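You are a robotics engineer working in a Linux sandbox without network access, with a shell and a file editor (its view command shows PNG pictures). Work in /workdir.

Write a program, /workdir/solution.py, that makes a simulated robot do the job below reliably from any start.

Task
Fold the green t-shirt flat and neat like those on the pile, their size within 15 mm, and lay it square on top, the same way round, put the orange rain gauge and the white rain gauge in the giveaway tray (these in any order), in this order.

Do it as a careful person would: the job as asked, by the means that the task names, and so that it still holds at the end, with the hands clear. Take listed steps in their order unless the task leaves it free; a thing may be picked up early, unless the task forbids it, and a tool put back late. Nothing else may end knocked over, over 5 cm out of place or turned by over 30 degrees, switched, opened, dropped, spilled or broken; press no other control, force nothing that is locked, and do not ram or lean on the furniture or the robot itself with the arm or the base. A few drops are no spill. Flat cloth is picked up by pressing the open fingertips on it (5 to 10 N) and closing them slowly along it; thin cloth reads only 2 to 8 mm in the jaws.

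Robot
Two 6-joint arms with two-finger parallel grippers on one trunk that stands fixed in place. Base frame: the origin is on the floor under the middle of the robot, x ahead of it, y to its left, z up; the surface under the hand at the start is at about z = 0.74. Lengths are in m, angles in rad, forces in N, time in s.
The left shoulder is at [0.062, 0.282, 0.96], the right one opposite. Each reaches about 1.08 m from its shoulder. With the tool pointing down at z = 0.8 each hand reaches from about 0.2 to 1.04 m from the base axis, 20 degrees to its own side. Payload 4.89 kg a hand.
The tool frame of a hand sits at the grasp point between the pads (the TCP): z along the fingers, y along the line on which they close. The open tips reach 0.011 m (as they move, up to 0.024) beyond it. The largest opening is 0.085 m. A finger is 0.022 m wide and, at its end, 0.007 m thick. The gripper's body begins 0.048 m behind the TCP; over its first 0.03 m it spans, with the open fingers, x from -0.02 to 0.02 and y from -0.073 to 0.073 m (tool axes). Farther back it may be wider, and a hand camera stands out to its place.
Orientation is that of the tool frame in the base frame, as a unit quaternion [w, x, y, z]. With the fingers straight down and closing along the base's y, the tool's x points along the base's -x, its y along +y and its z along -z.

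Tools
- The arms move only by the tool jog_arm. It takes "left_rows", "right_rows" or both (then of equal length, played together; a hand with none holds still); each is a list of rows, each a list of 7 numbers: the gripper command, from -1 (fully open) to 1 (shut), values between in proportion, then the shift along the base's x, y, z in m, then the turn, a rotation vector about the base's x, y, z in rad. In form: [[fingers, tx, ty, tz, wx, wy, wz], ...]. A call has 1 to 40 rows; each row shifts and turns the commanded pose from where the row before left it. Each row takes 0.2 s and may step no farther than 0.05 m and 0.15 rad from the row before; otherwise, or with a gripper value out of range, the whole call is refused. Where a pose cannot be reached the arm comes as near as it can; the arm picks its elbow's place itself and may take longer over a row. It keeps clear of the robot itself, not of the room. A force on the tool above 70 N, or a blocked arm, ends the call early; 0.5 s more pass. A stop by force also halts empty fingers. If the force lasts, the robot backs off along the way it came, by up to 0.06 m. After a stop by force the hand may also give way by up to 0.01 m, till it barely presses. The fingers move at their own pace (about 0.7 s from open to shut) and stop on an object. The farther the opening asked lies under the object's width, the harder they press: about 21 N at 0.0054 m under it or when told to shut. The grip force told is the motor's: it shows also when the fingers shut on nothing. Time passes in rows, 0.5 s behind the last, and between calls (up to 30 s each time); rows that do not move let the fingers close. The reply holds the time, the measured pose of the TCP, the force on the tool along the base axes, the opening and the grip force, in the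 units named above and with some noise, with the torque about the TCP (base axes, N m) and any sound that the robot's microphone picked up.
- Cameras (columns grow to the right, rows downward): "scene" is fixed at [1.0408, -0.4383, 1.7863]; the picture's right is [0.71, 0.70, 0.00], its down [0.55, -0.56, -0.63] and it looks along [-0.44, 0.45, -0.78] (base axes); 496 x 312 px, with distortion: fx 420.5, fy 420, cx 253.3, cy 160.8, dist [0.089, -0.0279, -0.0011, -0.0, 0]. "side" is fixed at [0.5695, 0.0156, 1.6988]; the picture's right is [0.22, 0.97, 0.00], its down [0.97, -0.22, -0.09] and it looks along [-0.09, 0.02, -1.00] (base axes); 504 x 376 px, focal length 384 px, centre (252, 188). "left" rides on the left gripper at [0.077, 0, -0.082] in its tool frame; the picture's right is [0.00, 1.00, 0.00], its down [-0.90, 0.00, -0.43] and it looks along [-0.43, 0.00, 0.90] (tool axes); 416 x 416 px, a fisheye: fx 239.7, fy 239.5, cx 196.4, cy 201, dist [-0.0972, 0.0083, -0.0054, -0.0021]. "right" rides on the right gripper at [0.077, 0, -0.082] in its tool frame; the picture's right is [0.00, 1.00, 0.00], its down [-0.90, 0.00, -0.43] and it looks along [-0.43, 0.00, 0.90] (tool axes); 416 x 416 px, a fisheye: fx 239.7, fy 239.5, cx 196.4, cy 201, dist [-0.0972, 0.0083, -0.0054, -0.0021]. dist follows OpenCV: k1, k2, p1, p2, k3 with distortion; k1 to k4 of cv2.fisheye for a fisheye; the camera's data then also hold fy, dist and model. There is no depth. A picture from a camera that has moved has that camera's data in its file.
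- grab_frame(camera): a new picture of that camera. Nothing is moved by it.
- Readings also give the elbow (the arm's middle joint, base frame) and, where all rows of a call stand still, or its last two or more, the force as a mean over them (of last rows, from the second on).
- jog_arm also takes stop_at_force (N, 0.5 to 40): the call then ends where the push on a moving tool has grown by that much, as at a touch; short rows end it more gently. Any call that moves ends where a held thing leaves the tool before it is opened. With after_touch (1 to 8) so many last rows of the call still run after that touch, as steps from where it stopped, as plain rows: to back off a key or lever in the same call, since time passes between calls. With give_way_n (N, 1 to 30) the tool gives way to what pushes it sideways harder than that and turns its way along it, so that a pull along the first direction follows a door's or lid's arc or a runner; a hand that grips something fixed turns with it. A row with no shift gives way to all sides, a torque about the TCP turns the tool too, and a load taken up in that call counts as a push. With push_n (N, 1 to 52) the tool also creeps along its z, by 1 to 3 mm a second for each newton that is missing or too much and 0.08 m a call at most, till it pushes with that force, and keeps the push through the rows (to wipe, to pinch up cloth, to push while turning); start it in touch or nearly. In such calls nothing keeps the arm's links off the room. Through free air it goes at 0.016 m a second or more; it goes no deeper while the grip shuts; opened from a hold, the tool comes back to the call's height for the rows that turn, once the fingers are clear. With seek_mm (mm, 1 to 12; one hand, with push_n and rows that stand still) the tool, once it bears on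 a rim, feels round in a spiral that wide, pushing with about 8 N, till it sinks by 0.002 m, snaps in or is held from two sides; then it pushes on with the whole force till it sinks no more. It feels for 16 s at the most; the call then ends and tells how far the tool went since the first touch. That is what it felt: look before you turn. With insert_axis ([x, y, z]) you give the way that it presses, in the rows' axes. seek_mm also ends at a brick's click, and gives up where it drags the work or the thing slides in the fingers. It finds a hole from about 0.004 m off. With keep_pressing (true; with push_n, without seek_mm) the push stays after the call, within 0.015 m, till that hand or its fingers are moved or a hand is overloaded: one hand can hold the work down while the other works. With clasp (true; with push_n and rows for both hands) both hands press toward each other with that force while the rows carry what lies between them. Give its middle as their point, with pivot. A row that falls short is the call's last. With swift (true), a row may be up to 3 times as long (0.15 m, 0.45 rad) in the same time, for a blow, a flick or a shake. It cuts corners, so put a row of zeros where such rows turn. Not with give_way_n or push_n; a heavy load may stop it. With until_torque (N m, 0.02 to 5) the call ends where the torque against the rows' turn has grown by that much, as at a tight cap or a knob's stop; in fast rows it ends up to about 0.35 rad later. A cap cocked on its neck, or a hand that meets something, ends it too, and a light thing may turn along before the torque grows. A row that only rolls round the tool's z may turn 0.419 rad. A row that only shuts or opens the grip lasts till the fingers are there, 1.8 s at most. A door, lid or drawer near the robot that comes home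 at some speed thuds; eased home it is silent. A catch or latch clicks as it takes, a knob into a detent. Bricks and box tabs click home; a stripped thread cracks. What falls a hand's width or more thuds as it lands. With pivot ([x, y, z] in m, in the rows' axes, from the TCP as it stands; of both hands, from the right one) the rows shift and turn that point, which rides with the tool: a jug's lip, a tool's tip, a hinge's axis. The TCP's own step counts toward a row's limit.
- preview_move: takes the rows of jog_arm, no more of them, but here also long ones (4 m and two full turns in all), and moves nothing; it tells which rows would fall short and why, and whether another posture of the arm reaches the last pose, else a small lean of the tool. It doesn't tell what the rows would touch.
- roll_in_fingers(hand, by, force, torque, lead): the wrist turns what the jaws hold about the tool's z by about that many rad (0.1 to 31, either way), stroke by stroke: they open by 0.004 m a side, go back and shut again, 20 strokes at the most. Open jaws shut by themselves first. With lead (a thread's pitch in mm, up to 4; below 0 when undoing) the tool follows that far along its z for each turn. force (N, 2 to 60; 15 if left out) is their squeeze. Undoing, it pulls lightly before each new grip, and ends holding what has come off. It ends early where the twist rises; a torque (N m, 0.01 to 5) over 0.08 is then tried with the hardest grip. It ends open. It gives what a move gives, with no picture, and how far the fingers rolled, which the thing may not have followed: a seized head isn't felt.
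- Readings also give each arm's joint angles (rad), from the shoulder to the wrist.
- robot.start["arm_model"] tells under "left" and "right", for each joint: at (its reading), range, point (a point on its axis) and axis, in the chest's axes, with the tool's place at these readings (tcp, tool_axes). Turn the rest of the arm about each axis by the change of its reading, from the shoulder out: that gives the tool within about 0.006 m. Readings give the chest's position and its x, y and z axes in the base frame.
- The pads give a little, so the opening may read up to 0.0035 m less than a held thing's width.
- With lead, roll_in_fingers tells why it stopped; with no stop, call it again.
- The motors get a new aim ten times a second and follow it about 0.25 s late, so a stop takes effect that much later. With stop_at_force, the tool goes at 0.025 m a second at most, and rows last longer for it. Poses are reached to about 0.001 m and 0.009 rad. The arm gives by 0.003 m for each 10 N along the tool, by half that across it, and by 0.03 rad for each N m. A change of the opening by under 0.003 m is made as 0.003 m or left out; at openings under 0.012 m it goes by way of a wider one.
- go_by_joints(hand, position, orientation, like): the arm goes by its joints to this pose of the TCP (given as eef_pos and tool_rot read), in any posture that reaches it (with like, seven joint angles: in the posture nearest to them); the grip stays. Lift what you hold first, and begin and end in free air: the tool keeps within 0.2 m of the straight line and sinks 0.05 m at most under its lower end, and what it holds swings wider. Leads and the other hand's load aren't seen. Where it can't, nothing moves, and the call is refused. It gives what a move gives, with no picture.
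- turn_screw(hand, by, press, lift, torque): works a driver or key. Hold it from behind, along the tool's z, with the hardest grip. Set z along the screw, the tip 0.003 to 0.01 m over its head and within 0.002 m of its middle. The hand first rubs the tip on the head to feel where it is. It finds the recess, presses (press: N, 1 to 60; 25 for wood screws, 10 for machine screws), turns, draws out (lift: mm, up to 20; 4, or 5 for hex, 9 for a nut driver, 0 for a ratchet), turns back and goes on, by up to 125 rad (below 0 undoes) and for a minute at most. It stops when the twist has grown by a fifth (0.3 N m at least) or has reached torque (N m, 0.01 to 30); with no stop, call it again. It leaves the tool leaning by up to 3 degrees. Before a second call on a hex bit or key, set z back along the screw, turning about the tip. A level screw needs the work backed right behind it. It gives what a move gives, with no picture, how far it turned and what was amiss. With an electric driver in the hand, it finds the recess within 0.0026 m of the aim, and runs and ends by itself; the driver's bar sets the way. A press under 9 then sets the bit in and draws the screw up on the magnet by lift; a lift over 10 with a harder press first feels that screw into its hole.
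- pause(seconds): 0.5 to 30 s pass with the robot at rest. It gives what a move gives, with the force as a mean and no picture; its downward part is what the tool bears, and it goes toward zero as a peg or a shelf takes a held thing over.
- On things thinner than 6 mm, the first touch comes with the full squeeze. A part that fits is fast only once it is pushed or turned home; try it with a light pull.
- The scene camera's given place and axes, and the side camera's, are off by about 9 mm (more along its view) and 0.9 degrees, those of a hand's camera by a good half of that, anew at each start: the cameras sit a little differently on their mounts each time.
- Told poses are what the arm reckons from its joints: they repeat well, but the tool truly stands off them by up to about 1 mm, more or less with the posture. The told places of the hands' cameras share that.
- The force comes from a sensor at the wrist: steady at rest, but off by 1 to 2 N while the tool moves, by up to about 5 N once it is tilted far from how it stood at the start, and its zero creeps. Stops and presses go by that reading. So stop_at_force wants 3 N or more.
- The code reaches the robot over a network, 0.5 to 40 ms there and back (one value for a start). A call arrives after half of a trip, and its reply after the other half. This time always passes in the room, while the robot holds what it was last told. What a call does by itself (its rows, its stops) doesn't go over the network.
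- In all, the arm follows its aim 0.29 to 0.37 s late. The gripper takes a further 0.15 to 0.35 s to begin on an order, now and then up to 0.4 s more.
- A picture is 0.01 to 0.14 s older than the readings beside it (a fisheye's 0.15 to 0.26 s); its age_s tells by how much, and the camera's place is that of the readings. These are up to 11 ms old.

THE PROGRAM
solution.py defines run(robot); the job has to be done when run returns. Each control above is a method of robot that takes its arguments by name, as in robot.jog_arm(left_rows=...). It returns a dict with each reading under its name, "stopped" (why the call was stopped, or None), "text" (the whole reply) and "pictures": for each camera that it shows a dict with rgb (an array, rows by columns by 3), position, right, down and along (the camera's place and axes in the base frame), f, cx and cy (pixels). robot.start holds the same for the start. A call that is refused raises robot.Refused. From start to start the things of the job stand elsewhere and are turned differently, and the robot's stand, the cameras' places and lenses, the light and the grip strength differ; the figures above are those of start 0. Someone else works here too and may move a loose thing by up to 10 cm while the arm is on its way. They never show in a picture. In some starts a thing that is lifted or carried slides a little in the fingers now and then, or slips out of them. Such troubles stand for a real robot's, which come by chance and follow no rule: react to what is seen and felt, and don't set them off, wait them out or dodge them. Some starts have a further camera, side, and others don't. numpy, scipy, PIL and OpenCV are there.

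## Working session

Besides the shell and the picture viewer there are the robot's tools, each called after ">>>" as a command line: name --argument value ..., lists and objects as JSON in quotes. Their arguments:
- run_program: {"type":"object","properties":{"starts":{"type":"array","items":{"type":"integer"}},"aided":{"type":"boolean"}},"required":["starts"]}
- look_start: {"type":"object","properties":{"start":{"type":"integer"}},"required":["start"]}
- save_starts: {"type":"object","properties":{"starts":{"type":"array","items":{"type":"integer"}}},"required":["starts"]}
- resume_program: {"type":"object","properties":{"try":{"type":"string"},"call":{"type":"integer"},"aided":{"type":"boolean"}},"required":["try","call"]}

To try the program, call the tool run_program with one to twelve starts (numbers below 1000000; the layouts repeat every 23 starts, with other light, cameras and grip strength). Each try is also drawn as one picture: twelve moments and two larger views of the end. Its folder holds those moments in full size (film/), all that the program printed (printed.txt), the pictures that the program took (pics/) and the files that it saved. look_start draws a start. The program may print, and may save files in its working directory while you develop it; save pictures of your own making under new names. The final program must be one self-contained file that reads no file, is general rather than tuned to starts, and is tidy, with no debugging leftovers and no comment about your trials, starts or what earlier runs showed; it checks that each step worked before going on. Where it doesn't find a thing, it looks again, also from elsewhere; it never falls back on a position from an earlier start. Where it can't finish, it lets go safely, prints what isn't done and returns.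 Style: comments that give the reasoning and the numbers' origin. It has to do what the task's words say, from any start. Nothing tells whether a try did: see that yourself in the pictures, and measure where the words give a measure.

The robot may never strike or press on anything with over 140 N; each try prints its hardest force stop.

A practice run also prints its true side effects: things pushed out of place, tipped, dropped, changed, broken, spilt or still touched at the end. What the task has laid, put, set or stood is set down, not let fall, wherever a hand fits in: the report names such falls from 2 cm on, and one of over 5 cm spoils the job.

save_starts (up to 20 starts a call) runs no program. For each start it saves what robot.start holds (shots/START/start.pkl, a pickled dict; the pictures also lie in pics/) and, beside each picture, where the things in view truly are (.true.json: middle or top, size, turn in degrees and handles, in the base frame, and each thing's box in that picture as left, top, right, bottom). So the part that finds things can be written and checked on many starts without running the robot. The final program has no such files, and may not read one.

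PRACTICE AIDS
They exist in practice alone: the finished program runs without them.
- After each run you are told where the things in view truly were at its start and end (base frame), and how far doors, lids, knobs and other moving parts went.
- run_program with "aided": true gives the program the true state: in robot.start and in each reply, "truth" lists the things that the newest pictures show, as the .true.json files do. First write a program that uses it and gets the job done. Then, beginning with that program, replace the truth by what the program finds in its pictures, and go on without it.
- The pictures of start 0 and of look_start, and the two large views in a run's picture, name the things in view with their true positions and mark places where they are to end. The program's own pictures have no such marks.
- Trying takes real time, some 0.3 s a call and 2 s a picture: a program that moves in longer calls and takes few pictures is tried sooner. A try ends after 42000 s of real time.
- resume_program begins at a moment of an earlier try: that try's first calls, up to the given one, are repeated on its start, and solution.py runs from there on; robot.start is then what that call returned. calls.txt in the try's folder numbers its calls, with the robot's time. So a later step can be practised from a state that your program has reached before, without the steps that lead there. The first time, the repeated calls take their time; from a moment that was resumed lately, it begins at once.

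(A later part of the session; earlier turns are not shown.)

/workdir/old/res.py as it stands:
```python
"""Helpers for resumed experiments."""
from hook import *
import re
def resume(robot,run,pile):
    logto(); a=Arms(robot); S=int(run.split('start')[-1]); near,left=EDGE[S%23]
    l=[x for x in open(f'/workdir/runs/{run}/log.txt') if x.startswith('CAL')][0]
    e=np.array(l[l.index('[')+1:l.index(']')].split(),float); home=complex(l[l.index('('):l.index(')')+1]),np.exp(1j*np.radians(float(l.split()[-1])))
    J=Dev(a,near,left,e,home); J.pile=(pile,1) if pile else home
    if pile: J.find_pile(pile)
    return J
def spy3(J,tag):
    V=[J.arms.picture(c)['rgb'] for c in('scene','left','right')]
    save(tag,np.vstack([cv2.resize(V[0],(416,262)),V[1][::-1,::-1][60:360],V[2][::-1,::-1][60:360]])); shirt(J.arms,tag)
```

```bash
cd /workdir && cat src/c_arms.py src/e_pile.py
```

```text
# ---------------------------------------------------------------------------------------------------------
# Moving the arms

ROW_TIME = 0.2
STILL = {"time": 0.4}  # the arm follows 0.37 s late, and a picture is up to 0.26 s old
PLY = 0.0015  # jaws that read less than this are empty


class Arms:
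    def __init__(self, robot):
        self.robot, self.state = robot, robot.start
        self.opening = {h: robot.start[h + "_grip_width"] for h in HANDS}
        self.mount = {h: np.zeros(6) for h in HANDS}
        self.holding, self.left_over = set(), ()

    def pose(self, hand):
        w, x, y, z = self.state[hand + "_tool_rot"]
        rotation = Rotation.from_quat([x, y, z, w])
        fingers = rotation.apply(UP)
        lean = np.arccos(np.clip(-fingers[2], -1, 1)) * direction(cx(fingers))
        yaw = -(rotation_of(pose(0j, 0, 0, lean)).inv() * rotation).as_rotvec()[2]
        joints, place = self.state[hand + "_joint angles"], np.array(self.state[hand + "_eef_pos"])
        near = SIDE[hand] * (joints[6] - joints[0])
        return pose(cx(place), place[2], near + wrap(yaw - near), lean)

    def width(self, hand):
        return self.state[hand + "_grip_width"]

    def play(self, *steps, speed=0.24, **options):
        """Steps are dicts: a pose under a hand's name, an opening under "left_grip" or "right_grip",
        and a "speed" or a least "time". Returns why the arms stopped early, or None."""
        if not in_reach(*steps):
            raise Setback("a pose is out of reach")
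        hands = [h for h in HANDS if any(h in step or h + "_grip" in step for step in steps)]
        now, opening = {h: self.pose(h) for h in hands}, self.opening
        rows, asked = {h: [] for h in hands}, []
        stretch = 3 if options.get("swift") else 1
        for number, step in enumerate(steps):
            goal = {h: step.get(h, now[h]) for h in hands}
            opening = {h: step.get(h + "_grip", opening[h]) for h in HANDS}
            pace = min(step.get("speed", speed) * ROW_TIME, 0.049 * stretch)
            count = int(np.ceil(max([1, step.get("time", 0) / ROW_TIME - 1e-6]
                                    + [np.linalg.norm((goal[h] - now[h])[:3]) / pace for h in hands]
                                    + [np.linalg.norm((goal[h] - now[h])[3:]) / (0.13 * stretch) for h in hands])))
            for h in hands:
                between = np.linspace(now[h], goal[h], count + 1)
                rows[h] += [[np.clip(1 - 2 * opening[h] / MAX_OPENING, -1, 1), *(b - a)[:3],
                             *(rotation_of(b) * rotation_of(a).inv()).as_rotvec()] for a, b in zip(between, between[1:])]
            asked += [(number, opening)] * count
            now = goal
        for first in range(0, len(asked), 40):
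            self.state = self.robot.jog_arm(**{h + "_rows": np.array(rows[h][first:first + 40]).tolist() for h in hands},
                                            **options)
            row = re.search(r"row (\d+)", self.state["stopped"] or "")
            number, self.opening = asked[min(first + (int(row.group(1)) if row else 40), len(asked)) - 1]
            if self.state["stopped"]:
                self.left_over = steps[number:]
                return self.state["stopped"]
        # An arm that would meet the other one, or cannot reach, halts without a word.
        if any(np.linalg.norm((self.pose(h) - now[h])[:3]) > 0.025 for h in hands):
            return "an arm fell short"
        return None

    def move(self, *steps, **options):
        """Play steps to their end. Something that only shifts in the jaws can be reported as lost, so the
        opening decides whether it is."""
        for _ in range(4):
            stopped = self.play(*steps, **options)
            if any(self.width(h) < PLY for h in self.holding):
                raise Setback("the load slipped out of the fingers")
            if not stopped:
                return
            if "left the tool" not in stopped:
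                break
            steps = self.left_over
        raise Setback(stopped)

    def touches(self, *steps):
        """Play steps slowly; whether they ended at a touch."""
        return self.play(*steps, stop_at_force=3) is not None

    def travel(self, goals, *then, **grips):
        """Hands go to their goals, together or one after the other, whichever keeps them farthest apart."""
        if not in_reach(goals):
            raise Setback("a pose is out of reach")
        now = {h: self.pose(h) for h in HANDS}
        plans = [[goals]] + [[{h: goals[h]}, goals] for h in goals if len(goals) == 2]
        steps = max(plans, key=lambda plan: min(least_gap([now] + [{**now, **step} for step in plan]), 0.05))
        self.move(*[{**step, **grips, "speed": 0.55} for step in steps], *then, swift=True)

    def raised(self, hand, dz):
        p = self.pose(hand)
        return leaned(hand, cx(p), p[2] + dz, p[3], cx(p[4:]))

    def picture(self, hand):
        cam = dict(self.robot.grab_frame(camera=hand)["pictures"][hand])
        cam.update({key: np.array(cam[key], float) for key in ("position", *AXES)})
        return remounted(cam, self.mount[hand])

    def view(self, hand, point, z, **others):
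        """The picture of a hand whose open fingers aim at a point of the table from about that height."""
        self.travel({hand: leaned(hand, point, TABLE, beyond=z - TABLE), **others}, STILL, **{hand + "_grip": MAX_OPENING})
        return self.picture(hand)

    def calibrate(self, hand, point, z, find):
        """Learn a camera's mount error by looking at one mark from all round. find(cam, point) gives the mark's
        place at height z, or None. Returns the place, or None if the mark did not hold still or was hidden."""
        out, cams = outward(hand, point), []
        # Yaw and lean relative to the arm, the camera's distance, and where in the picture the mark is to lie.
        for yaw, lean, distance, right, down in (
                (1.7, 0.7, 0.45, 0, 0), (1.7, 0.3, 0.25, 0, -0.4), (0, 0.35, 0.4, 0.6, -0.2), (0, 0.3 + 0.5j, 0.3, 0, -0.2),
                (0, 0.7, 0.35, 0, -0.75), (0, 0.3 - 0.5j, 0.3, 0, -0.2), (0, 0.35, 0.4, -0.6, -0.2),
                (-1.7, 0.3, 0.25, 0, -0.4), (-1.7, 0.7, 0.45, 0, 0)):
            p = pose(point, z, out + yaw, lean * turned(out))
            ray = np.array([-0.43 - 0.9 * down, right, 0.9 - 0.43 * down])
            p[:3] -= rotation_of(p).apply(np.array([0.077, 0, -0.082]) + distance * ray / np.linalg.norm(ray))
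            p[2] = max(p[2], TABLE + 0.17)
            if reachable(hand, p):
                # A picture from where the arm has halted serves as well.
                with suppress(Setback):
                    self.travel({hand: p}, STILL)
                cams.append(self.picture(hand))
        error, mark = np.zeros(6), xyz(point, z)
        for _ in range(2):
            seen = [(cam, find(remounted(cam, error), cx(mark))) for cam in cams]
            sightings = [(cam, project(remounted(cam, error), xyz(found, mark[2]))) for cam, found in seen if found]
            if len(sightings) < 5:
                return None
            error, mark, misfit = fit_mount(sightings, mark)
        if misfit > 1.5:
            return None
        self.mount[hand] = self.mount[hand] + error
        return cx(mark)
# ---------------------------------------------------------------------------------------------------------
# The pile: the right hand's work

PILE_SIZE, PILE_TOP = 0.244 + 0.215j, TABLE + 0.062
# The drop on the pile's top shirt: its place and way in the pile's own axes, and its height.
PILE_MARK = -0.027 + 0.005j, turned(0.023), PILE_TOP - 0.007
# By the way of a push in the pile's own axes: the slant of the side that is pushed (the shirts taper toward their
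# folded end), and how far the fingers may lean. A lean keeps the hand off the new shirt on top, but the thin edge
# on the right slips under a leaning fingertip.
PUSHES = {1: (0, [0.3]), -1: (0, [0.3]), 1j: (-0.06, [0.12]), -1j: (0.08, [0.45, 0.38, 0.3])}


def push_pose(point, way, face, opening, nearer):
    """Fingertips just above the table, against the pile's lowest shirt, so that the others ride on it; None if out
    of reach. Shut fingers may lean along the side too, and so reach farther."""
    slant, leans = PUSHES[face]
    way = way * turned(slant)
    yaw = outward("right", point) + wrap(np.angle(way) - outward("right", point))
    out = 1j * np.sign(((point - cx(BASE["right"])) / way).imag)
    for lean in leans if opening else leans[-1] + out * np.arange(0, 0.85, 0.05):
        tips = pose(point - nearer * out * way, TABLE + 0.0015 + 0.011 * abs(lean), yaw, lean * way)
        p = advanced(tips, -(OPEN_TIPS if opening else TIPS))
        if reachable("right", p, 0.2):
            return p
    return None


def plan_push(start, goal, face):
    """A push from one (middle, way) of the pile toward another, in one of the pile's own four directions: the steps
    from above down to the pile, along an arc and back up, the opening, and where the pile then lies; or None."""
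    middle, way = start
    error, turn = (goal[0] - middle) / way / face, np.angle(goal[1] / way)
    aside = np.angle(error) - turn / 2
    length = abs(error) if abs(aside) < 0.6 else min(error.real, (error / turned(turn)).real)
    if length < 0.01:
        return None
    # The fingers' friction takes the pile 0.15 rad sideways, and as they are 0.09 apart they steer it round a bend
    # of 0.3 m. A long way is gone by halves, which together can make an S.
    drift = np.clip(aside, -0.15, 0.15)
    if length > 0.17:
        length, turn = length / 2, turn / 2 + 2 * (aside - drift)
    turn, count = np.clip(turn, -length / 0.3, length / 0.3), int(np.ceil(length / 0.03))
    normals = way * face * turned(turn * np.arange(count + 1) / count)
    path = middle + np.r_[0, np.cumsum(normals[1:] + normals[:-1]) / 2 * turned(drift) * length / count]
    # The push passes the pile's middle at the bend's curvature times its squared radius of friction (0.1 m).
    depth = (PILE_SIZE.imag if face.imag else PILE_SIZE.real) / 2 + 0.004
    contacts = path - normals * (depth + 1j * np.clip(0.01 * turn / length + depth * drift, -0.03, 0.03))
    # One point of contact does not steer, so shut fingers push only a little way between two looks.
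    for opening, nearer, most in ((MAX_OPENING, 0, count), (MAX_OPENING, 0.025, count), (0, 0, min(count, 3))):
        def off(k, distance=0.0):
            return push_pose(contacts[k] - distance * normals[k], normals[k], face, opening, nearer)
        for last in range(most, 0, -1) if off(0, 0.028) is not None else ():
            poses = [off(0, 0.028), *map(off, range(last + 1)), off(last, 0.028)]
            if all(p is not None for p in poses):
                over = [leaned("right", cx(p), 0.93, p[3], cx(p[4:])) for p in (poses[0], poses[-1])]
                steps = [{"right": p} for p in (over[0], *poses, over[1])]
                if in_reach(*steps):
                    return steps, opening, (path[last], normals[last] / face)
    return None


def next_push(start, goal):
    error = (goal[0] - start[0]) / start[1]
    faces = sorted(PUSHES, key=lambda face: -(error / face).real) if abs(error) > 0.016 else []
    return next(filter(None, (plan_push(start, goal, face) for face in faces)), None)


def can_push(start, goal):
    for _ in range(6):
        start = (next_push(start, goal) or [start])[-1]
    return abs(goal[0] - start[0]) < 0.017 and abs(np.angle(goal[1] / start[1])) < 0.1


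class Pile:
    def __init__(self, arms, table):
        self.arms, self.table, self.mark, self.home = arms, table, PILE_MARK, None
        self.search(table.cams[1])

        def find(cam, near):
            return (find_drop(cam, near, self.mark[2]) or [None])[0]
        if not any(arms.calibrate("right", self.locate(), self.mark[2], find) for _ in range(3)):
            raise Setback("the right camera could not be aligned")
        self.locate()

    def search(self, cam):
        """The pile is the green rectangle of its size round a drop."""
        grid = self.table.grid(-1.1, 0.1, 0.002)
        for lookout in self.table.lookouts("right", None):
            view = colours(cam, grid.points, self.mark[2])
            cloth = ndimage.binary_fill_holes(green(view))
            for drop in sorted(drops(grid, view), key=lambda drop: drop[0].imag):
                self.place_by(drop)
                if cloth[inside(grid.points, self.middle, self.way, 0.9 * PILE_SIZE)].mean() > 0.85:
                    return
            cam = self.arms.view("right", lookout, 1.2)
        raise Setback("the pile is not to be seen")

    def place_by(self, drop):
        self.way = drop[1] / self.mark[1]
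        self.middle = drop[0] - self.way * self.mark[0]

    def picture(self):
        return self.arms.view("right", self.middle + 0.04, 1.06)

    def locate(self):
        """Find the pile from right above; returns the place of its drop."""
        for _ in range(3):
            cam, guess = self.picture(), self.middle + self.way * self.mark[0]
            drop = find_drop(cam, guess, self.mark[2])
            if drop is None:
                self.search(cam)
                continue
            self.place_by(drop)
            if abs(drop[0] - guess) < 0.04:
                return drop[0]
        raise Setback("the pile is not to be seen")

    def hides(self, cam, points):
        """Which points of the table lie behind the pile in a picture."""
        eye, height = cx(cam["position"]), cam["position"][2] - TABLE
        return np.any([inside(points + (eye - points) * rise / height, self.middle, self.way, PILE_SIZE + 0.04 + 0.04j)
                       for rise in (0, 0.03, 0.06)], 0)

    def push_to(self, goal):
        """Push and look till the pile lies there. Its home is where it is first pushed from."""
        self.locate()
        self.home = self.home or (self.middle, self.way)
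        for _ in range(10):
            push = next_push((self.middle, self.way), goal)
            if push is None:
                break
            steps, opening, end = push
            self.arms.travel(*steps[:2], right_grip=opening)
            self.arms.play({**steps[2], "speed": 0.08}, *steps[3:-2], speed=0.15)
            self.arms.move(*steps[-2:])
            self.middle, self.way = end
            self.locate()

    def push_home(self):
        if self.home:
            self.push_to(self.home)
            if abs(self.home[0] - self.middle) > 0.04 or abs(np.angle(self.home[1] / self.way)) > 0.45:
                raise Setback("the pile is not back in its place")
```

```bash
cd /workdir && cat src/a_kinematics.py && cat dev/dry.py tmp/dr.sh dev/res.py
```

```text
"""Fold the green t-shirt, lay it on the pile, then stand both rain gauges in the giveaway tray.

Spreading and folding the shirt takes two hands and most of the table that both can reach. So the gauges and
the tray are first set aside, and the pile is pushed into the hands' common reach; tray and pile go back to
their places afterwards. Everything is found with the hand cameras. Places on the table are complex numbers
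x + iy in the base frame, and ways (directions) are complex numbers of size 1.
"""
import re
from contextlib import suppress
from functools import lru_cache
from itertools import cycle, product

import cv2
import numpy as np
from scipy import ndimage
from scipy.optimize import least_squares
from scipy.spatial import cKDTree
from scipy.spatial.distance import cdist
from scipy.spatial.transform import Rotation

HANDS = ("left", "right")
SIDE = {"left": 1.0, "right": -1.0}
UP = np.array([0.0, 0.0, 1.0])
TABLE = 0.74


class Setback(Exception):
    """A step did not work out; the caller lets go, looks again and goes on from what it sees."""


def cx(xy):
    return xy[..., 0] + 1j * xy[..., 1]


def vec(z):
    return np.stack([np.real(z), np.imag(z)], -1)


def xyz(point, z):
    return np.stack(np.broadcast_arrays(np.real(point), np.imag(point), z), -1).astype(float)


def direction(z):
    return z / (abs(z) + 1e-12)


def turned(angle):
    return np.exp(1j * angle)


def wrap(angle):
    return (angle + np.pi) % (2 * np.pi) - np.pi


# ---------------------------------------------------------------------------------------------------------
# Tool poses, reach and clearance

# The arms' geometry and joint ranges, as in robot.start["arm_model"]; the shoulder's range is cut where the
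# elbow would meet the mast behind it.
BASE = {h: np.array([0.06, 0.42 * SIDE[h], 0.96]) for h in HANDS}
UPPER_ARM, FOREARM, WRIST_OFFSET, WRIST_LINK, TOOL_LENGTH = 0.425, 0.392, 0.134, 0.1, 0.242
JOINT_LOW = np.array([-2.967, -0.9, 0.035, -1.152, -2.967, -3.054])
JOINT_HIGH = np.array([2.967, 1.955, 2.862, 4.765, 2.967, 3.054])
FINGERS_DOWN = Rotation.from_quat([0, 1, 0, 0])
MAX_OPENING = 0.085
TIPS, OPEN_TIPS = 0.023, 0.011  # how far the nearly shut and the open fingers end beyond the TCP

# An arm is covered by rows of balls between its points (first, last, count, radius): fingers, palm, the hand's
# body, camera, two wrist links, forearm and upper arm. The robot's own guard halts an arm when these balls are
# about 0.01 from each other or from the beam that carries the arms, as preview_move tells.
HAND_POINTS = [[0, 0, 0], [0, 0, -0.04], [0, -0.035, -0.07], [0, 0.035, -0.07], [0, 0, -0.11], [0.077, 0, -0.1]]
BALL_ROWS = ((0, 1, 3, 0.034), (2, 3, 3, 0.03), (4, 6, 7, 0.042), (5, 5, 1, 0.025), (6, 7, 5, 0.05), (7, 8, 5, 0.05),
             (8, 9, 12, 0.05), (10, 11, 9, 0.09))
BALL_WEIGHTS = np.vstack([np.linspace(*np.eye(12)[[first, last]], count) for first, last, count, _ in BALL_ROWS])
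BALL_RADII = np.concatenate([[radius] * count for *_, count, radius in BALL_ROWS])
HAND_BALLS, UPPER_ARM_BALLS = slice(19), slice(-9, None)
BEAM = np.array([[0.12, y, 0.77, 0.045] for y in np.linspace(-0.52, 0.52, 41)])
CLEARANCE = 0.028


def pose(point, z, yaw=0.0, lean=0j):
    """A tool pose as six numbers: place, yaw (not wrapped; at 0 the fingers close along y), and the lean,
    which is the way toward which the fingers point times their angle from straight down."""
    return np.array([point.real, point.imag, z, yaw, lean.real, lean.imag], float)


def rotation_of(p):
    return Rotation.from_rotvec([p[5], -p[4], 0]) * Rotation.from_euler("z", p[3]) * FINGERS_DOWN


def shifted(p, by=0j, dz=0.0):
    return p + pose(by, dz)


def advanced(p, distance):
    """The pose moved along its fingers."""
    step = rotation_of(p).apply(distance * UP)
    return shifted(p, cx(step), step[2])


def outward(hand, point):
    """Heading of the arm's plane when its tool is over a point."""
    ray = point - cx(BASE[hand])
    return np.angle(ray) + SIDE[hand] * np.arcsin(WRIST_OFFSET / max(abs(ray), 0.2))


def posture(hand, p):
    """Joint angles and the places of elbow, wrist and wrist end with the elbow up, or None if out of reach."""
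    side, axes = SIDE[hand], rotation_of(p).as_matrix()
    end = p[:3] - TOOL_LENGTH * axes[:, 2] - BASE[hand]
    if abs(cx(end)) < WRIST_OFFSET + 0.02:
        return None
    pan = np.angle(cx(end)) + side * np.arcsin(WRIST_OFFSET / abs(cx(end)))
    out, across = np.array([[np.cos(pan), np.sin(pan), 0], [-np.sin(pan), np.cos(pan), 0]])
    link = (axes[:, 2] @ out) * UP - axes[2, 2] * out
    link /= np.linalg.norm(link) + 1e-12
    wrist = end - WRIST_LINK * link
    r, z = wrist @ out, wrist[2]
    cosine = (r * r + z * z - UPPER_ARM ** 2 - FOREARM ** 2) / (2 * UPPER_ARM * FOREARM)
    if abs(cosine) > 1:
        return None
    bend = np.arccos(cosine)
    lift = np.arctan2(r, z) - np.arctan2(FOREARM * np.sin(bend), UPPER_ARM + FOREARM * cosine)
    pitch = (lift + bend + np.arctan2(link[2], link @ out) + 1.35) % (2 * np.pi) - 1.35
    swing = wrap(np.pi / 2 + side * np.arcsin(np.clip(axes[:, 2] @ across, -1, 1)))
    roll = side * np.arctan2(-axes[:, 1] @ link, -axes[:, 0] @ link)
    elbow = UPPER_ARM * (np.sin(lift) * out + np.cos(lift) * UP)
    return np.array([-side * pan, lift, bend, pitch, swing, roll]), BASE[hand] + np.array([elbow, r * out + z * UP, end])


def limbs(hand, p):
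    """Middles and radii of the balls that cover the arm."""
    joints, (elbow, wrist, end) = posture(hand, p)
    inward = -SIDE[hand] * WRIST_OFFSET * xyz(1j * turned(-SIDE[hand] * joints[0]), 0)
    points = np.vstack([p[:3] + rotation_of(p).apply(HAND_POINTS), end, wrist + inward, wrist, elbow, elbow + inward,
                        BASE[hand] + inward])
    return np.c_[BALL_WEIGHTS @ points, BALL_RADII]


def gap(first, second):
    return np.min(cdist(first[:, :3], second[:, :3]) - first[:, 3:] - second[:, 3])


def reachable(hand, p, bend=0.3):
    """In reach with the elbow still bent, off the joints' stops, without the wrist rolling over, and with the hand
    clear of its own upper arm and of the beam."""
    found = posture(hand, p)
    if found is None or abs(p[3] - outward(hand, cx(p))) > 3.2:
        return False
    joints = found[0]
    if joints[2] < bend or np.any(joints < JOINT_LOW + 0.06) or np.any(joints > JOINT_HIGH - 0.06):
        return False
    balls = limbs(hand, p)
    return bool(gap(balls[HAND_BALLS], np.vstack([balls[UPPER_ARM_BALLS], BEAM])) > 0.02)


def leaned(hand, point, z, yaw=0.0, lean=0j, beyond=0.0):
    """The pose that the arm reaches with the least further lean (outward, or inward near its base), or None.
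    The place is that of the point which lies `beyond` the TCP."""
    way = turned(outward(hand, point)) * np.sign(abs(point - cx(BASE[hand])) - 0.5)
    for more in np.arange(0, 1.3, 0.05):
        p = advanced(pose(point, z, yaw, lean + more * way), -beyond)
        if reachable(hand, p):
            return p
    return None


def nearly_over(hand, point, z):
    """The pose over a point, or as little nearer to the arm's base as the reach demands."""
    inward = direction(cx(BASE[hand]) - point)
    poses = (leaned(hand, point + distance * inward, z) for distance in np.arange(0, 0.5, 0.02))
    return next((p for p in poses if p is not None), None)


def least_gap(path, checks=8):
    """The least distance between the arms on straight moves along a path of pose pairs."""
    least = 1.0
    for a, b in zip(path, path[1:]):
        for k in np.arange(1, checks + 1) / checks:
            between = {h: a[h] + k * (b[h] - a[h]) for h in HANDS}
            if all(posture(h, p) for h, p in between.items()):
                least = min(least, gap(*[limbs(h, between[h]) for h in HANDS]))
    return least


def in_reach(*steps):
    return all(p is not None for step in steps for p in step.values())


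def pinch_options(hand, point, closing, surface, turn, shift):
    """Costs and poses for pinching cloth. The tool leans only about the line on which the fingers close,
    so both tips bear on the cloth; where that is not enough, that line swivels."""
    options = []
    for swivel in (0, 0.4, -0.4, 0.8, -0.8, 1.2, -1.2, 1.57):
        for half_turns in (-1, 0, 1):
            yaw = wrap(np.angle(closing) - np.pi / 2 + swivel) + half_turns * np.pi
            twist = max(abs(yaw - outward(hand, point)), abs(yaw + turn - outward(hand, point + shift)))
            for lean in (0, 0.17, -0.17, 0.34, -0.34, 0.5, -0.5, 0.65, -0.65) if twist < 2.8 else ():
                # A leaning tip, 0.022 wide, meets the cloth with its corner.
                tips = pose(point, surface - 0.0005 + 0.008 * abs(np.sin(lean)), yaw, lean * turned(yaw))
                options.append((abs(swivel) + 0.8 * abs(lean) + 0.1 * twist, advanced(tips, 0.001 - TIPS)))
    return sorted(options, key=lambda option: option[0])


def plan_pinch(targets, surface=TABLE, turn=0.0, shift=0j, standing=None):
    """The cheapest poses for one or two hands that are in reach and clear of each other, or None.
    targets holds (point, closing way) by hand; the wrists keep room for the turn and shift to come;
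    standing is the pose of a hand that stays."""
    options = {h: pinch_options(h, *targets[h], surface, turn, shift) if h in targets else [(0, standing)]
               for h in HANDS}

    @lru_cache(None)
    def balls(hand, k):
        """The arm at the pinch and on its way down to it."""
        low = options[hand][k][1]
        high = shifted(low, dz=0.08 * (hand in targets))
        fits = reachable(hand, low) and reachable(hand, high, 0.15) if hand in targets else posture(hand, low)
        return fits and (limbs(hand, low), limbs(hand, high))

    costs = np.add.outer(*[[option[0] for option in options[h]] for h in HANDS])
    for i, j in zip(*np.unravel_index(np.argsort(costs, axis=None, kind="stable"), costs.shape)):
        left, right = balls("left", i), balls("right", j)
        if left and right and min(map(gap, left, right)) > CLEARANCE:
            return {h: options[h][k][1] for h, k in zip(HANDS, (i, j)) if h in targets}
    return None


def turn_between(first, last):
    """The turn from one line between the hands to another, the way round that does not cross the arms."""
    return np.angle(last / 1j) - np.angle(first / 1j)


class Hold:
    """Cloth pinched by both hands: the middle between the fingertips and the line from the right to the left.
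    Hands that hold a fold keep the lean with which they took it; at loose corners they need not."""

    def __init__(self, poses, corners=False):
        self.poses = {h: pose(cx(p), p[2], p[3]) for h, p in poses.items()} if corners else poses
        left, right = (cx(advanced(poses[h], TIPS)) for h in HANDS)
        self.middle, self.line = (left + right) / 2, left - right

    def at(self, middle, line, z, tilt=0.0, lean=0j):
        """Poses with the fingertips at the ends of line, the left ones lower by tilt. The tools turn along with
        the cloth, and each wrist leans out to its own side if the arms come too near. A pose that cannot be is None."""
        turn = turn_between(self.line, line)
        leans = {h: cx(p[4:]) * turned(turn) + lean for h, p in self.poses.items()}
        # Leaning by over 0.75 near the table would bring the hand's camera down on it.
        leans = {h: lean * 0.75 / max(abs(lean), 0.75) for h, lean in leans.items()}
        best, most = dict.fromkeys(HANDS), CLEARANCE - 0.012
        for apart in sorted(product((0, 0.12, 0.24, 0.36), repeat=2), key=sum):
            poses = {h: leaned(h, middle + SIDE[h] * line / 2, z - SIDE[h] * tilt / 2, p[3] + turn,
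                               leans[h] - 1j * SIDE[h] * apart[h == "right"], TIPS)
                     for h, p in self.poses.items()}
            room = gap(*[limbs(h, poses[h]) for h in HANDS]) if in_reach(poses) else 0
            if room > most:
                best, most = poses, room
            if room == 0 or room > CLEARANCE + 0.005:
                break
        return best

    def nearest(self, way, middle, *args, **options):
        """That middle, or as little farther that way as the hands need to be there with some reach to spare."""
        middles = middle + way * np.arange(0, 0.23, 0.01)
        return next((m for m in middles if in_reach(self.at(m - 0.01 * way, *args, **options))), middle)

    def swung(self, first, last, tilt=0.0):
        """Steps from one (middle, line, height) to another along which the hands keep their distance."""
        (a, line, low), (b, end, high) = first, last
        turn = turn_between(line, end)
        shares = np.linspace(0, 1, 2 + int(abs(turn) / 0.35 + (abs(b - a) + abs(high - low)) / 0.25))[1:]
        return [self.at(a + k * (b - a), line * abs(end / line) ** k * turned(k * turn), low + k * (high - low), k * tilt)
                for k in shares]
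"""Dry run: a stand-in robot that only follows rows, and stubbed perception. Catches typos, unreachable poses and near misses."""
import sys,os,pickle,traceback,time,io
sys.path.insert(0,'/workdir/dev')
import numpy as np, cv2
from scipy.spatial.transform import Rotation as R
import prog as P
from prog import *
EDGE={0:(.4,.6),1:(.3,.5),2:(.55,.45),3:(.4,.5),4:(.4,.5),5:(.6,.55),6:(.25,.55),7:(.3,.5),8:(.2,.5),9:(.35,.55),10:(.2,.8),11:(.4,.6),12:(.45,.45),13:(.4,.6),14:(.25,.45),15:(.4,.6),16:(.25,.65),17:(.25,.45),18:(.25,.65),19:(.65,.45),20:(.6,.8),21:(.35,.55),22:(.55,.45)}
LAY=pickle.load(open('/workdir/dev/layouts.pkl','rb'))
def thing(T,name):
    t=[t for t in T if t['name']==name and 'centre' in t]
    return max(t,key=lambda t:t['centre'][2]) if t else None
HEAP=pickle.load(open('/workdir/dev/heap.pkl','rb'))
def where():
    return '>'.join('%s:%d'%(f.name,f.lineno) for f in traceback.extract_stack() if 'prog.py' in f.filename and f.name not in('run','attempt','fold','play','move','until','<lambda>','fold_onto_pile'))
class Fake:
    class Refused(Exception): pass
    def __init__(s,S,opt):
        s.start=pickle.load(open(f'/workdir/shots/{S}/start.pkl','rb')); s.s=dict(s.start); T=LAY[S%23]; s.near,s.left=EDGE[S%23]; s.opt=opt
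        c=lambda n:complex(*thing(T,n)['centre'][:2])
        s.g={k:c(k+' rain gauge') for k in GAUGES}; s.tray=[c('giveaway tray'),turned(np.radians(thing(T,'giveaway tray')['yaw']))]; s.tray0=list(s.tray)
        s.pile=[c('folded green t-shirt'),turned(np.radians(thing(T,'folded green t-shirt')['yaw']+90))]; s.pile0=list(s.pile); s.heap=c('green t-shirt'); s.hw=direction(complex(*thing(T,'green t-shirt')['neck'][:2])-s.heap)
        s.held=None; s.notes={}; s.calls=0; s.pics=0; s.stage='heap'; s.arms=None
    def note(s,k,v):
        if k not in s.notes or v<s.notes[k][0]: s.notes[k]=(round(float(v),3),where())
    def jog_arm(s,**k):
        s.s=dict(s.s); s.calls+=1; H=[h for h in HANDS if h+'_rows' in k]; n=len(k[H[0]+'_rows']); m=3 if k.get('swift') else 1
        assert 1<=n<=40
        for i in range(n):
            old={h:Arms.pose(type('o',(),{'state':s.s}),h) for h in HANDS}
            for h in H:
                row=k[h+'_rows'][i]; p=np.array(s.s[h+'_eef_pos']); w,x,y,z=s.s[h+'_tool_rot']; r=R.from_quat([x,y,z,w])
                assert np.linalg.norm(row[1:4])<=0.05*m and np.linalg.norm(row[4:])<=0.15*m,(row,where())
                p=p+row[1:4]; r=R.from_rotvec(row[4:])*r; x,y,z,w=r.as_quat(); s.s[h+'_eef_pos']=p.tolist(); s.s[h+'_tool_rot']=[w,x,y,z]
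                q=Arms.pose(type('o',(),{'state':s.s}),h); f=posture(h,q)
                if f is None: s.note('unreach',-1)
                else:
                    j=f[0]; o=s.s[h+'_joint angles']; s.s[h+'_joint angles']=[j[0],j[1],0,*j[2:]]
                    lim=min((j-JOINT_LOW).min(),(JOINT_HIGH-j).min())
                    if lim<0: s.note('limit',lim)
                    B=limbs(h,q); g=gap(B[HAND_BALLS],np.vstack([B[UPPER_ARM_BALLS],BEAM]))
                    if g<0.015: s.note('self',g)
                    if abs(j[5]-o[6])>2: s.note('rollover',-1)
                wd=(1-row[0])/2*0.085
                if h=='left':
                    if wd>0.02: s.held=None
                    elif s.held is None and q[2]<0.84:
                        for c in GAUGES:
                            if abs(s.g[c]-cx(q))<0.01: s.held=c
                        if q[2]>0.774 and q[2]<0.782 and inside(cx(q),*s.tray,TRAY_SIZE+0.01+0.01j): s.held='tray'
                    if s.held in GAUGES: s.g[s.held]=cx(q); wd=0.04
                    if s.held=='tray': t=turned(q[3]-old[h][3]); s.tray=[cx(q)+(s.tray[0]-cx(old[h]))*t,s.tray[1]*t]
                if h=='right' and k.get('push_n'): t=turned(q[3]-old[h][3]); s.pile=[cx(q)+(s.pile[0]-cx(old[h]))*t,s.pile[1]*t]
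                s.s[h+'_grip_width']=max(0.005,wd)
            now={h:Arms.pose(type('o',(),{'state':s.s}),h) for h in HANDS}
            if all(posture(h,now[h]) for h in HANDS):
                L={h:limbs(h,now[h]) for h in HANDS}; g=gap(L['left'],L['right'])
                if g<0.025: s.note('gap',g)
                for h in H:
                    B=L[h]; w=where()
                    for c in GAUGES:
                        own=h=='left' and ('carry_gauge' in w or 'let_go' in w) and abs(s.g[c]-cx(now[h]))<0.02
                        g=gap(B,np.array([[*xyz(s.g[c],z),0.021] for z in(0.77,0.815)]))
                        if not own and g<0.012: s.note('gauge',g)
                    top=B[:,2]-B[:,3]
                    if not('slide_tray' in w or 'let_go' in w or 'carry_gauge' in w):
                        near=inside(cx(B),*s.tray,TRAY_SIZE+0.04+0.04j)
                        if near.any() and top[near].min()<0.785: s.note('tray',top[near].min()-0.78)
                    if not any(x in w for x in('push_to','lay_on_pile')):
                        near=inside(cx(B),*s.pile,PILE_SIZE+0.04+0.04j)
                        if near.any() and top[near].min()<0.81: s.note('pile',top[near].min()-0.802)
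                    if top[3:].min()<0.75: s.note('table',top[3:].min()-0.74)
                    box=(B[:,0]+B[:,3]>s.near+0.56)&(B[:,1]+B[:,3]>s.left-0.56)
                    if box.any() and top[box].min()<0.89: s.note('box',top[box].min())
                    if (B[:,1]+B[:,3]).max()>s.left+0.2: s.note('wall',s.left+0.25-(B[:,1]+B[:,3]).max())
                if s.held in GAUGES:
                    o=[v for c,v in s.g.items() if c!=s.held][0]
                    if abs(o-s.g[s.held])<0.056: s.note('gg',abs(o-s.g[s.held])-0.048)
                    if now['left'][2]<GAUGE_GRIP+0.04 and inside(s.g[s.held],*s.tray,TRAY_SIZE+0.05+0.05j) and not inside(s.g[s.held],*s.tray,TRAY_SIZE-0.06-0.06j): s.note('g-tray',-1)
                if s.held=='tray':
                    for c in GAUGES:
                        if inside(s.g[c],*s.tray,TRAY_SIZE+0.052+0.052j): s.note('tray-g',-1)
                    if s.stage=='heap' and inside(s.heap+0.13*turned(np.arange(20)),*s.tray,TRAY_SIZE).any(): s.note('tray-heap',-1)
        s.s['clock']+=0.2*n+0.5; s.s['stopped']=None
        return s.s
    def grab_frame(s,camera):
        s.pics+=1; return {'pictures':{camera:dict(position=np.zeros(3),right=np.eye(3)[0],down=np.eye(3)[1],along=np.eye(3)[2])}}
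ORIG={k:getattr(Shirt,k) for k in dir(Shirt) if not k.startswith('__')}; CAL=Arms.calibrate; NP=P.next_push; REL=Setback.__init__
def go(S,**opt):
    f=Fake(S,opt); log=[]
    def tinit(t,arms):
        t.arms=arms; f.arms=arms; t.overview(0.48,1.25); t.near,t.left=f.near+opt.get('dn',0),f.left+opt.get('dl',0); t.cams=t.overview(t.near+0.33,1.2); t.far=t.near+0.55; t.corner=complex(max(t.near,0.29),t.left)
    Table.__init__=tinit
    P.tray_load=lambda cam,m,w:{c:g+0.024*turned(np.arange(20)) for c,g in f.g.items() if inside(g,m,w,TRAY_SIZE)}
    P.find_gauge=lambda cam,c,places:f.g[c] if np.abs(places-f.g[c]).min()<0.01 else None
    P.find_tray=lambda cam,grid:tuple(f.tray)
    def search(p,cam): p.middle,p.way=f.pile; f.P=p
    Pile.search=search; Pile.hides=None
    def fd(cam,near,z):
        p=f.P
        if 'push_to' in where(): f.pile=[p.middle,p.way]
        return f.pile[0]+f.pile[1]*p.mark[0],f.pile[1]*p.mark[1]
    P.find_drop=fd
    def cal(a,hand,point,z,find):
        n=f.pics; CAL(a,hand,point,z,lambda c,p:None); n=f.pics-n
        if n<7: f.note('cal'+hand,n)
        return point if n>=5 else None
    Arms.calibrate=cal
    def tips(): return [cx(advanced(f.arms.pose(h),TIPS)) for h in HANDS]
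    clip=lambda t,lo,hi:PATTERN.real.clip(-t,0)+1j*PATTERN.imag.clip(lo,hi)
    def release(sh,*a,**k):
        w=where(); l,r=tips()
        if 'shake_out' in w and not a and 'put_down' not in w:
            way=turned(np.angle(r-l)-np.angle(mirrored(SLEEVE_TIP-HEM_CORNER,-1)))*turned(opt.get('skew',0)); f.stage='flat'; f.at=(l+r)/2-way*np.conj(SLEEVE_TIP+HEM_CORNER)/2+0.012j*way,way
            if opt.pop('hem',0): f.stage='hem'
        if 'lay_by_hem' in w: way=direction(f.last-(l+r)/2); f.stage='flat'; f.at=(l+r)/2+0.46*way,way
        if 'fold_half' in w: way=direction(l-r)/1j; f.stage='half'; f.at=(l+r)/2+0.235*way,way
        if 'put_down' in w: f.stage='heap'; f.heap=(l if a[0]==['left'] else r)+0.15j
        if 'lay_on_pile' in w and 'put_down' not in w: f.stage='done'
        ORIG['release'](sh,*a,**k)
    Shirt.release=release
    def dd(sh,hold,start,*a,**k): f.last=start; ORIG['drag_down'](sh,hold,start,*a,**k)
    Shirt.drag_down=dd
    def shape(sh,cam):
        L=None; fr=sys._getframe(1)
        if fr.f_code.co_name=='lay_by_diagonal':
            if 'start' not in fr.f_locals: Z=sh.spot+np.array([0,-0.3j+0.08,-0.3j-0.1])+opt.get('tail',0)
            else: Z=sh.spot-0.085-0.14j+clip(1,-1,0.15)*np.exp(-2.7j)
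        elif f.stage in('heap','done'): Z=f.heap+HEAP*f.hw
        elif f.stage in('flat','hem'): o,w=f.at; Z=o+w*PATTERN; L=(o+w*LETTERING,w) if f.stage=='flat' else None
        else: o,w=f.at; Z=o+w*clip(0.24,-1,1); L=o+w*LETTERING,w
        g=sh.grid; im=np.full((*g.points.shape,3),128,'u1'); cv2.fillPoly(im,[np.moveaxis(g.index(Z),0,-1)[:,::-1].astype('i4')],(100,160,40))
        s=Shape(g,im.astype('f4'),im[...,0]==100); s.shows_print=not(fr.f_code.co_name=='lay_by_diagonal' and 'start' in fr.f_locals and opt.pop('again',0)); s.lettering=lambda:L
        if opt.get('v'): print(f.stage,np.round(getattr(f,'at',0),2),np.round(s.middle,2),np.round(tips(),2),file=sys.stderr)
        return s
    Shirt.shape=shape
    def flaw(sh):
        sh.arms.travel({'left':sh.table.rest('left')}); sh.pile.picture(); sh.pile.mark=(-0.023+0j,1,0.82); log.append('pile %.2f %.2f %.2f -> %.2f %.2f %.2f'%(*vec(f.pile0[0]),np.angle(f.pile0[1]),*vec(f.pile[0]),np.angle(f.pile[1])))
        return 'test' if opt.pop('flaw',0) else None
    Shirt.flaw=flaw
    def np_(a,b):
        r=NP(a,b)
        if r and sys._getframe(1).f_code.co_name=='push_to': f.pushes.append('%s%.2f/%.1f'%('W' if r[1] else 'n',abs(r[2][0]-a[0]),max(abs(cx(q['right'][4:])) for q in r[0][1:-1])))
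        return r
    P.next_push=np_; f.pushes=[]
    def sb(e,*a): log.append('SETBACK %s @%s'%(a[0],where())); REL(e,*a)
    Setback.__init__=sb
    out=io.StringIO(); so=sys.stdout; sys.stdout=out; t=time.time()
    try: run(f)
    except Exception: log.append(traceback.format_exc()[-700:])
    sys.stdout=so
    ok=all(inside(f.g[c],*f.tray,TRAY_SIZE-0.06-0.06j) for c in GAUGES) and abs(f.tray[0]-f.tray0[0])<0.02 and abs(f.pile[0]-f.pile0[0])<0.02 and f.stage=='done'
    print(S,f.near,'OK' if ok else 'FAIL','t=%d calls=%d pics=%d cpu=%d'%(f.s['clock'],f.calls,f.pics,time.time()-t),'end %.3f %.2f'%(abs(f.pile[0]-f.pile0[0]),np.angle(f.pile[1]/f.pile0[1])),' '.join(f.pushes),*log[:4],sep=' | ')
    for k,v in f.notes.items(): print('      ',k,*v)
    return f
if __name__=='__main__':
    opt=dict((a.split('=')[0],eval(a.split('=')[1])) for a in sys.argv[1:] if '=' in a)
    for S in [int(x) for x in sys.argv[1:] if '=' not in x] or range(23): go(S,**opt)
cd /workdir; n=0
for o in "$@"; do n=$((n+1)); OMP_NUM_THREADS=1 python dev/dry.py $o > tmp/o$n.txt 2>&1 & [ $((n%2)) = 0 ] && wait; done; wait; n=0
for o in "$@"; do n=$((n+1)); echo "== $o"; grep -vE "limit -0.01|calright" tmp/o$n.txt | awk '/^ /{if(h)print h; h=""; print; next} /SETBACK|FAIL|Error/{print; h=""; next} {h=substr($0,1,22)}' | cut -c1-260; done
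"""Rebuilds the program's state from an earlier try's log, for resumed experiments."""
import re,glob,pickle
from hook import *
import hook
def state(robot,run,call):
    d='/workdir/runs/'+run; L=open(d+'/log.txt').read(); m=[x for x in re.finditer(r'jog#(\d+)',L) if int(x.group(1))>call]; L=L[:m[0].start()] if m else L
    a=Arms(robot); G.arms=a
    for h,v in re.findall(r'CAL (\w+) \S+ \[(.*)\]',L): a.mount[h]=np.array(v.split(),float)/1000
    t=Table.__new__(Table); t.arms=a; t.near,t.left=map(float,re.findall(r'TABLE (\S+) (\S+)',L)[0]); t.far=t.near+0.55; t.corner=complex(max(t.near,0.29),t.left)
    p=Pile.__new__(Pile); p.arms,p.table,p.mark=a,t,PILE_MARK
    Ps=[(complex(m),turned(float(w))) for m,w in re.findall(r'PILE (\S+) (\S+)',L)]; p.middle,p.way=Ps[-1]; p.home=Ps[1] if 'SLIDE' in L else None
    sh=Shirt(a,t,p); n=len(re.findall(r'^SHIRT',L,re.M))
    if n: sh.seen=sh.shape(pickle.load(open(glob.glob(d+'/c%02d_*.pkl'%n)[0],'rb'))[0])
    return a,t,p,sh
def snap(a,tag,cams=('scene','side')):
    for k in cams:
        try: r=a.robot.grab_frame(k)
        except Exception: continue
        save(tag+'_'+k,r['pictures'][k]['rgb'])
    shirt_truth(tag)
```

```bash
cd /workdir && ls runs | tail -5; cat runs/029*/log.txt | cut -c1-260; cat solution.py
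```

```text
028_start71
028_start74
028_start77
028_start88
029_start53
SHIRT first open 0.52 own [[0.714, -0.09, 0.75], [0.364, -0.088, 0.742], [0.35, -0.016, 0.741], [0.725, 0.007, 0.741]] neck [0.552, -0.089, 0.747] top 0.77
HALF ok below 0.039 bow 0.0016 skew 0.000 [0.238 0.24  0.243 0.239]
  jog#1 t=187.9 pinch>travel L [0.658 0.126 0.768] 0.0048 R [ 0.664 -0.057  0.768] 0.0060 F 10 7  
  jog#2 t=193.4  L [ 0.535 -0.154  1.119] 0.0044 R [ 0.717 -0.2    1.162] 0.0056 F 2 2  
  jog#3 t=199.3  L [ 0.56  -0.25   0.843] 0.0041 R [ 0.739 -0.322  0.845] 0.0053 F 3 2  
  jog#4 t=201.6 release L [ 0.567 -0.233  0.923] 0.0299 R [ 0.747 -0.31   0.927] 0.0304 F 2 1  
  jog#5 t=204.6 flaw>travel L [0.502 0.42  1.04 ] 0.0299 R [ 0.746 -0.31   0.926] 0.0304 F 0 1  
  jog#6 t=206.8 flaw>picture>view>travel L [0.502 0.419 1.04 ] 0.0299 R [ 0.659 -0.389  1.06 ] 0.0848 F 1 1  
FLAW None
RESULT laid corners [ 0.116+0.113j -0.121+0.105j -0.131-0.1j    0.107-0.089j] sides [0.203 0.237 0.205 0.238] own [0.117+0.085j 0.072+0.006j 0.002+0.046j 0.014-0.028j 0.105+0.004j] top 0.834 pile seen True
OUTLINE x -0.130 0.112 y -0.104 0.116 letters ('-0.084+0.002j', '0.013') mark -0.028+0.002j
  jog#8 t=209.2  L [0.502 0.42  1.04 ] 0.0299 R [ 0.444 -0.314  0.9  ] 0.0848 F 0 2  
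  jog#10 t=211.7  L [0.503 0.419 1.04 ] 0.0299 R [ 0.543 -0.565  0.9  ] 0.0848 F 1 1  
  jog#12 t=215.1  L [0.503 0.42  1.04 ] 0.0299 R [ 0.695 -0.216  0.899] 0.0848 F 0 0  
  jog#14 t=216.4  L [0.503 0.42  1.04 ] 0.0299 R [ 0.695 -0.216  1.02 ] 0.0848 F 0 1  
  jog#15 t=219.9 travel L [0.502 0.42  1.04 ] 0.0299 R [ 0.53  -0.447  0.828] 0.0624 F 0 17  
  jog#16 t=222.2  L [0.502 0.42  1.04 ] 0.0299 R [ 0.53  -0.448  0.827] 0.0624 F 0 24  
  jog#17 t=223.2  L [0.503 0.419 1.04 ] 0.0299 R [ 0.527 -0.445  0.89 ] 0.0597 F 0 1 STOP stopped in row 2 (right hand): the held thing left the tool; the commanded pose is now the measured one 
  jog#18 t=225.1 travel L [0.502 0.42  1.04 ] 0.0299 R [ 0.612 -0.483  0.827] 0.0615 F 0 15  
  jog#19 t=227.4  L [0.502 0.42  1.04 ] 0.0299 R [ 0.612 -0.483  0.826] 0.0627 F 1 25  
  jog#20 t=228.4  L [0.502 0.419 1.04 ] 0.0299 R [ 0.61  -0.481  0.89 ] 0.0597 F 1 1 STOP stopped in row 2 (right hand): the held thing left the tool; the commanded pose is now the measured one 
  jog#21 t=230.5 travel L [0.502 0.419 1.04 ] 0.0299 R [ 0.6   -0.285  0.827] 0.0621 F 0 16  
  jog#22 t=232.8  L [0.502 0.42  1.04 ] 0.0299 R [ 0.6   -0.284  0.827] 0.0627 F 1 25  
  jog#23 t=233.8  L [0.503 0.419 1.04 ] 0.0299 R [ 0.598 -0.286  0.889] 0.0597 F 0 0 STOP stopped in row 2 (right hand): the held thing left the tool; the commanded pose is now the measured one 
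  jog#24 t=234.7 flaw>travel L [0.502 0.42  1.04 ] 0.0299 R [ 0.598 -0.286  0.89 ] 0.0597 F 0 1  
  jog#25 t=236.4 flaw>picture>view>travel L [0.502 0.42  1.04 ] 0.0299 R [ 0.659 -0.39   1.06 ] 0.0852 F 0 0  
FLAW None
RESULT laid corners [ 0.114+0.113j -0.12 +0.105j -0.13 -0.104j  0.105-0.091j] sides [0.204 0.234 0.209 0.235] own [0.115+0.083j 0.071+0.005j 0.001+0.044j 0.013-0.028j 0.104+0.003j] top 0.83 pile seen True
OUTLINE x -0.127 0.110 y -0.107 0.115 letters ('-0.085-0.001j', '0.029') mark -0.028+0.000j
  jog#27 t=238.8  L [0.502 0.42  1.04 ] 0.0299 R [ 0.445 -0.313  0.9  ] 0.0852 F 1 2  
  jog#29 t=241.4  L [0.502 0.42  1.04 ] 0.0299 R [ 0.542 -0.564  0.9  ] 0.0852 F 1 1  
  jog#31 t=244.7  L [0.502 0.42  1.04 ] 0.0299 R [ 0.696 -0.217  0.899] 0.0852 F 1 1  
  jog#33 t=246.1  L [0.502 0.42  1.04 ] 0.0299 R [ 0.696 -0.217  1.02 ] 0.0852 F 1 1  
import sys; sys.path.insert(0,'/workdir/dev')
import hook,x29
x29.OPT.update(press=1)
def run(robot): hook.go(robot,x29.f)
```

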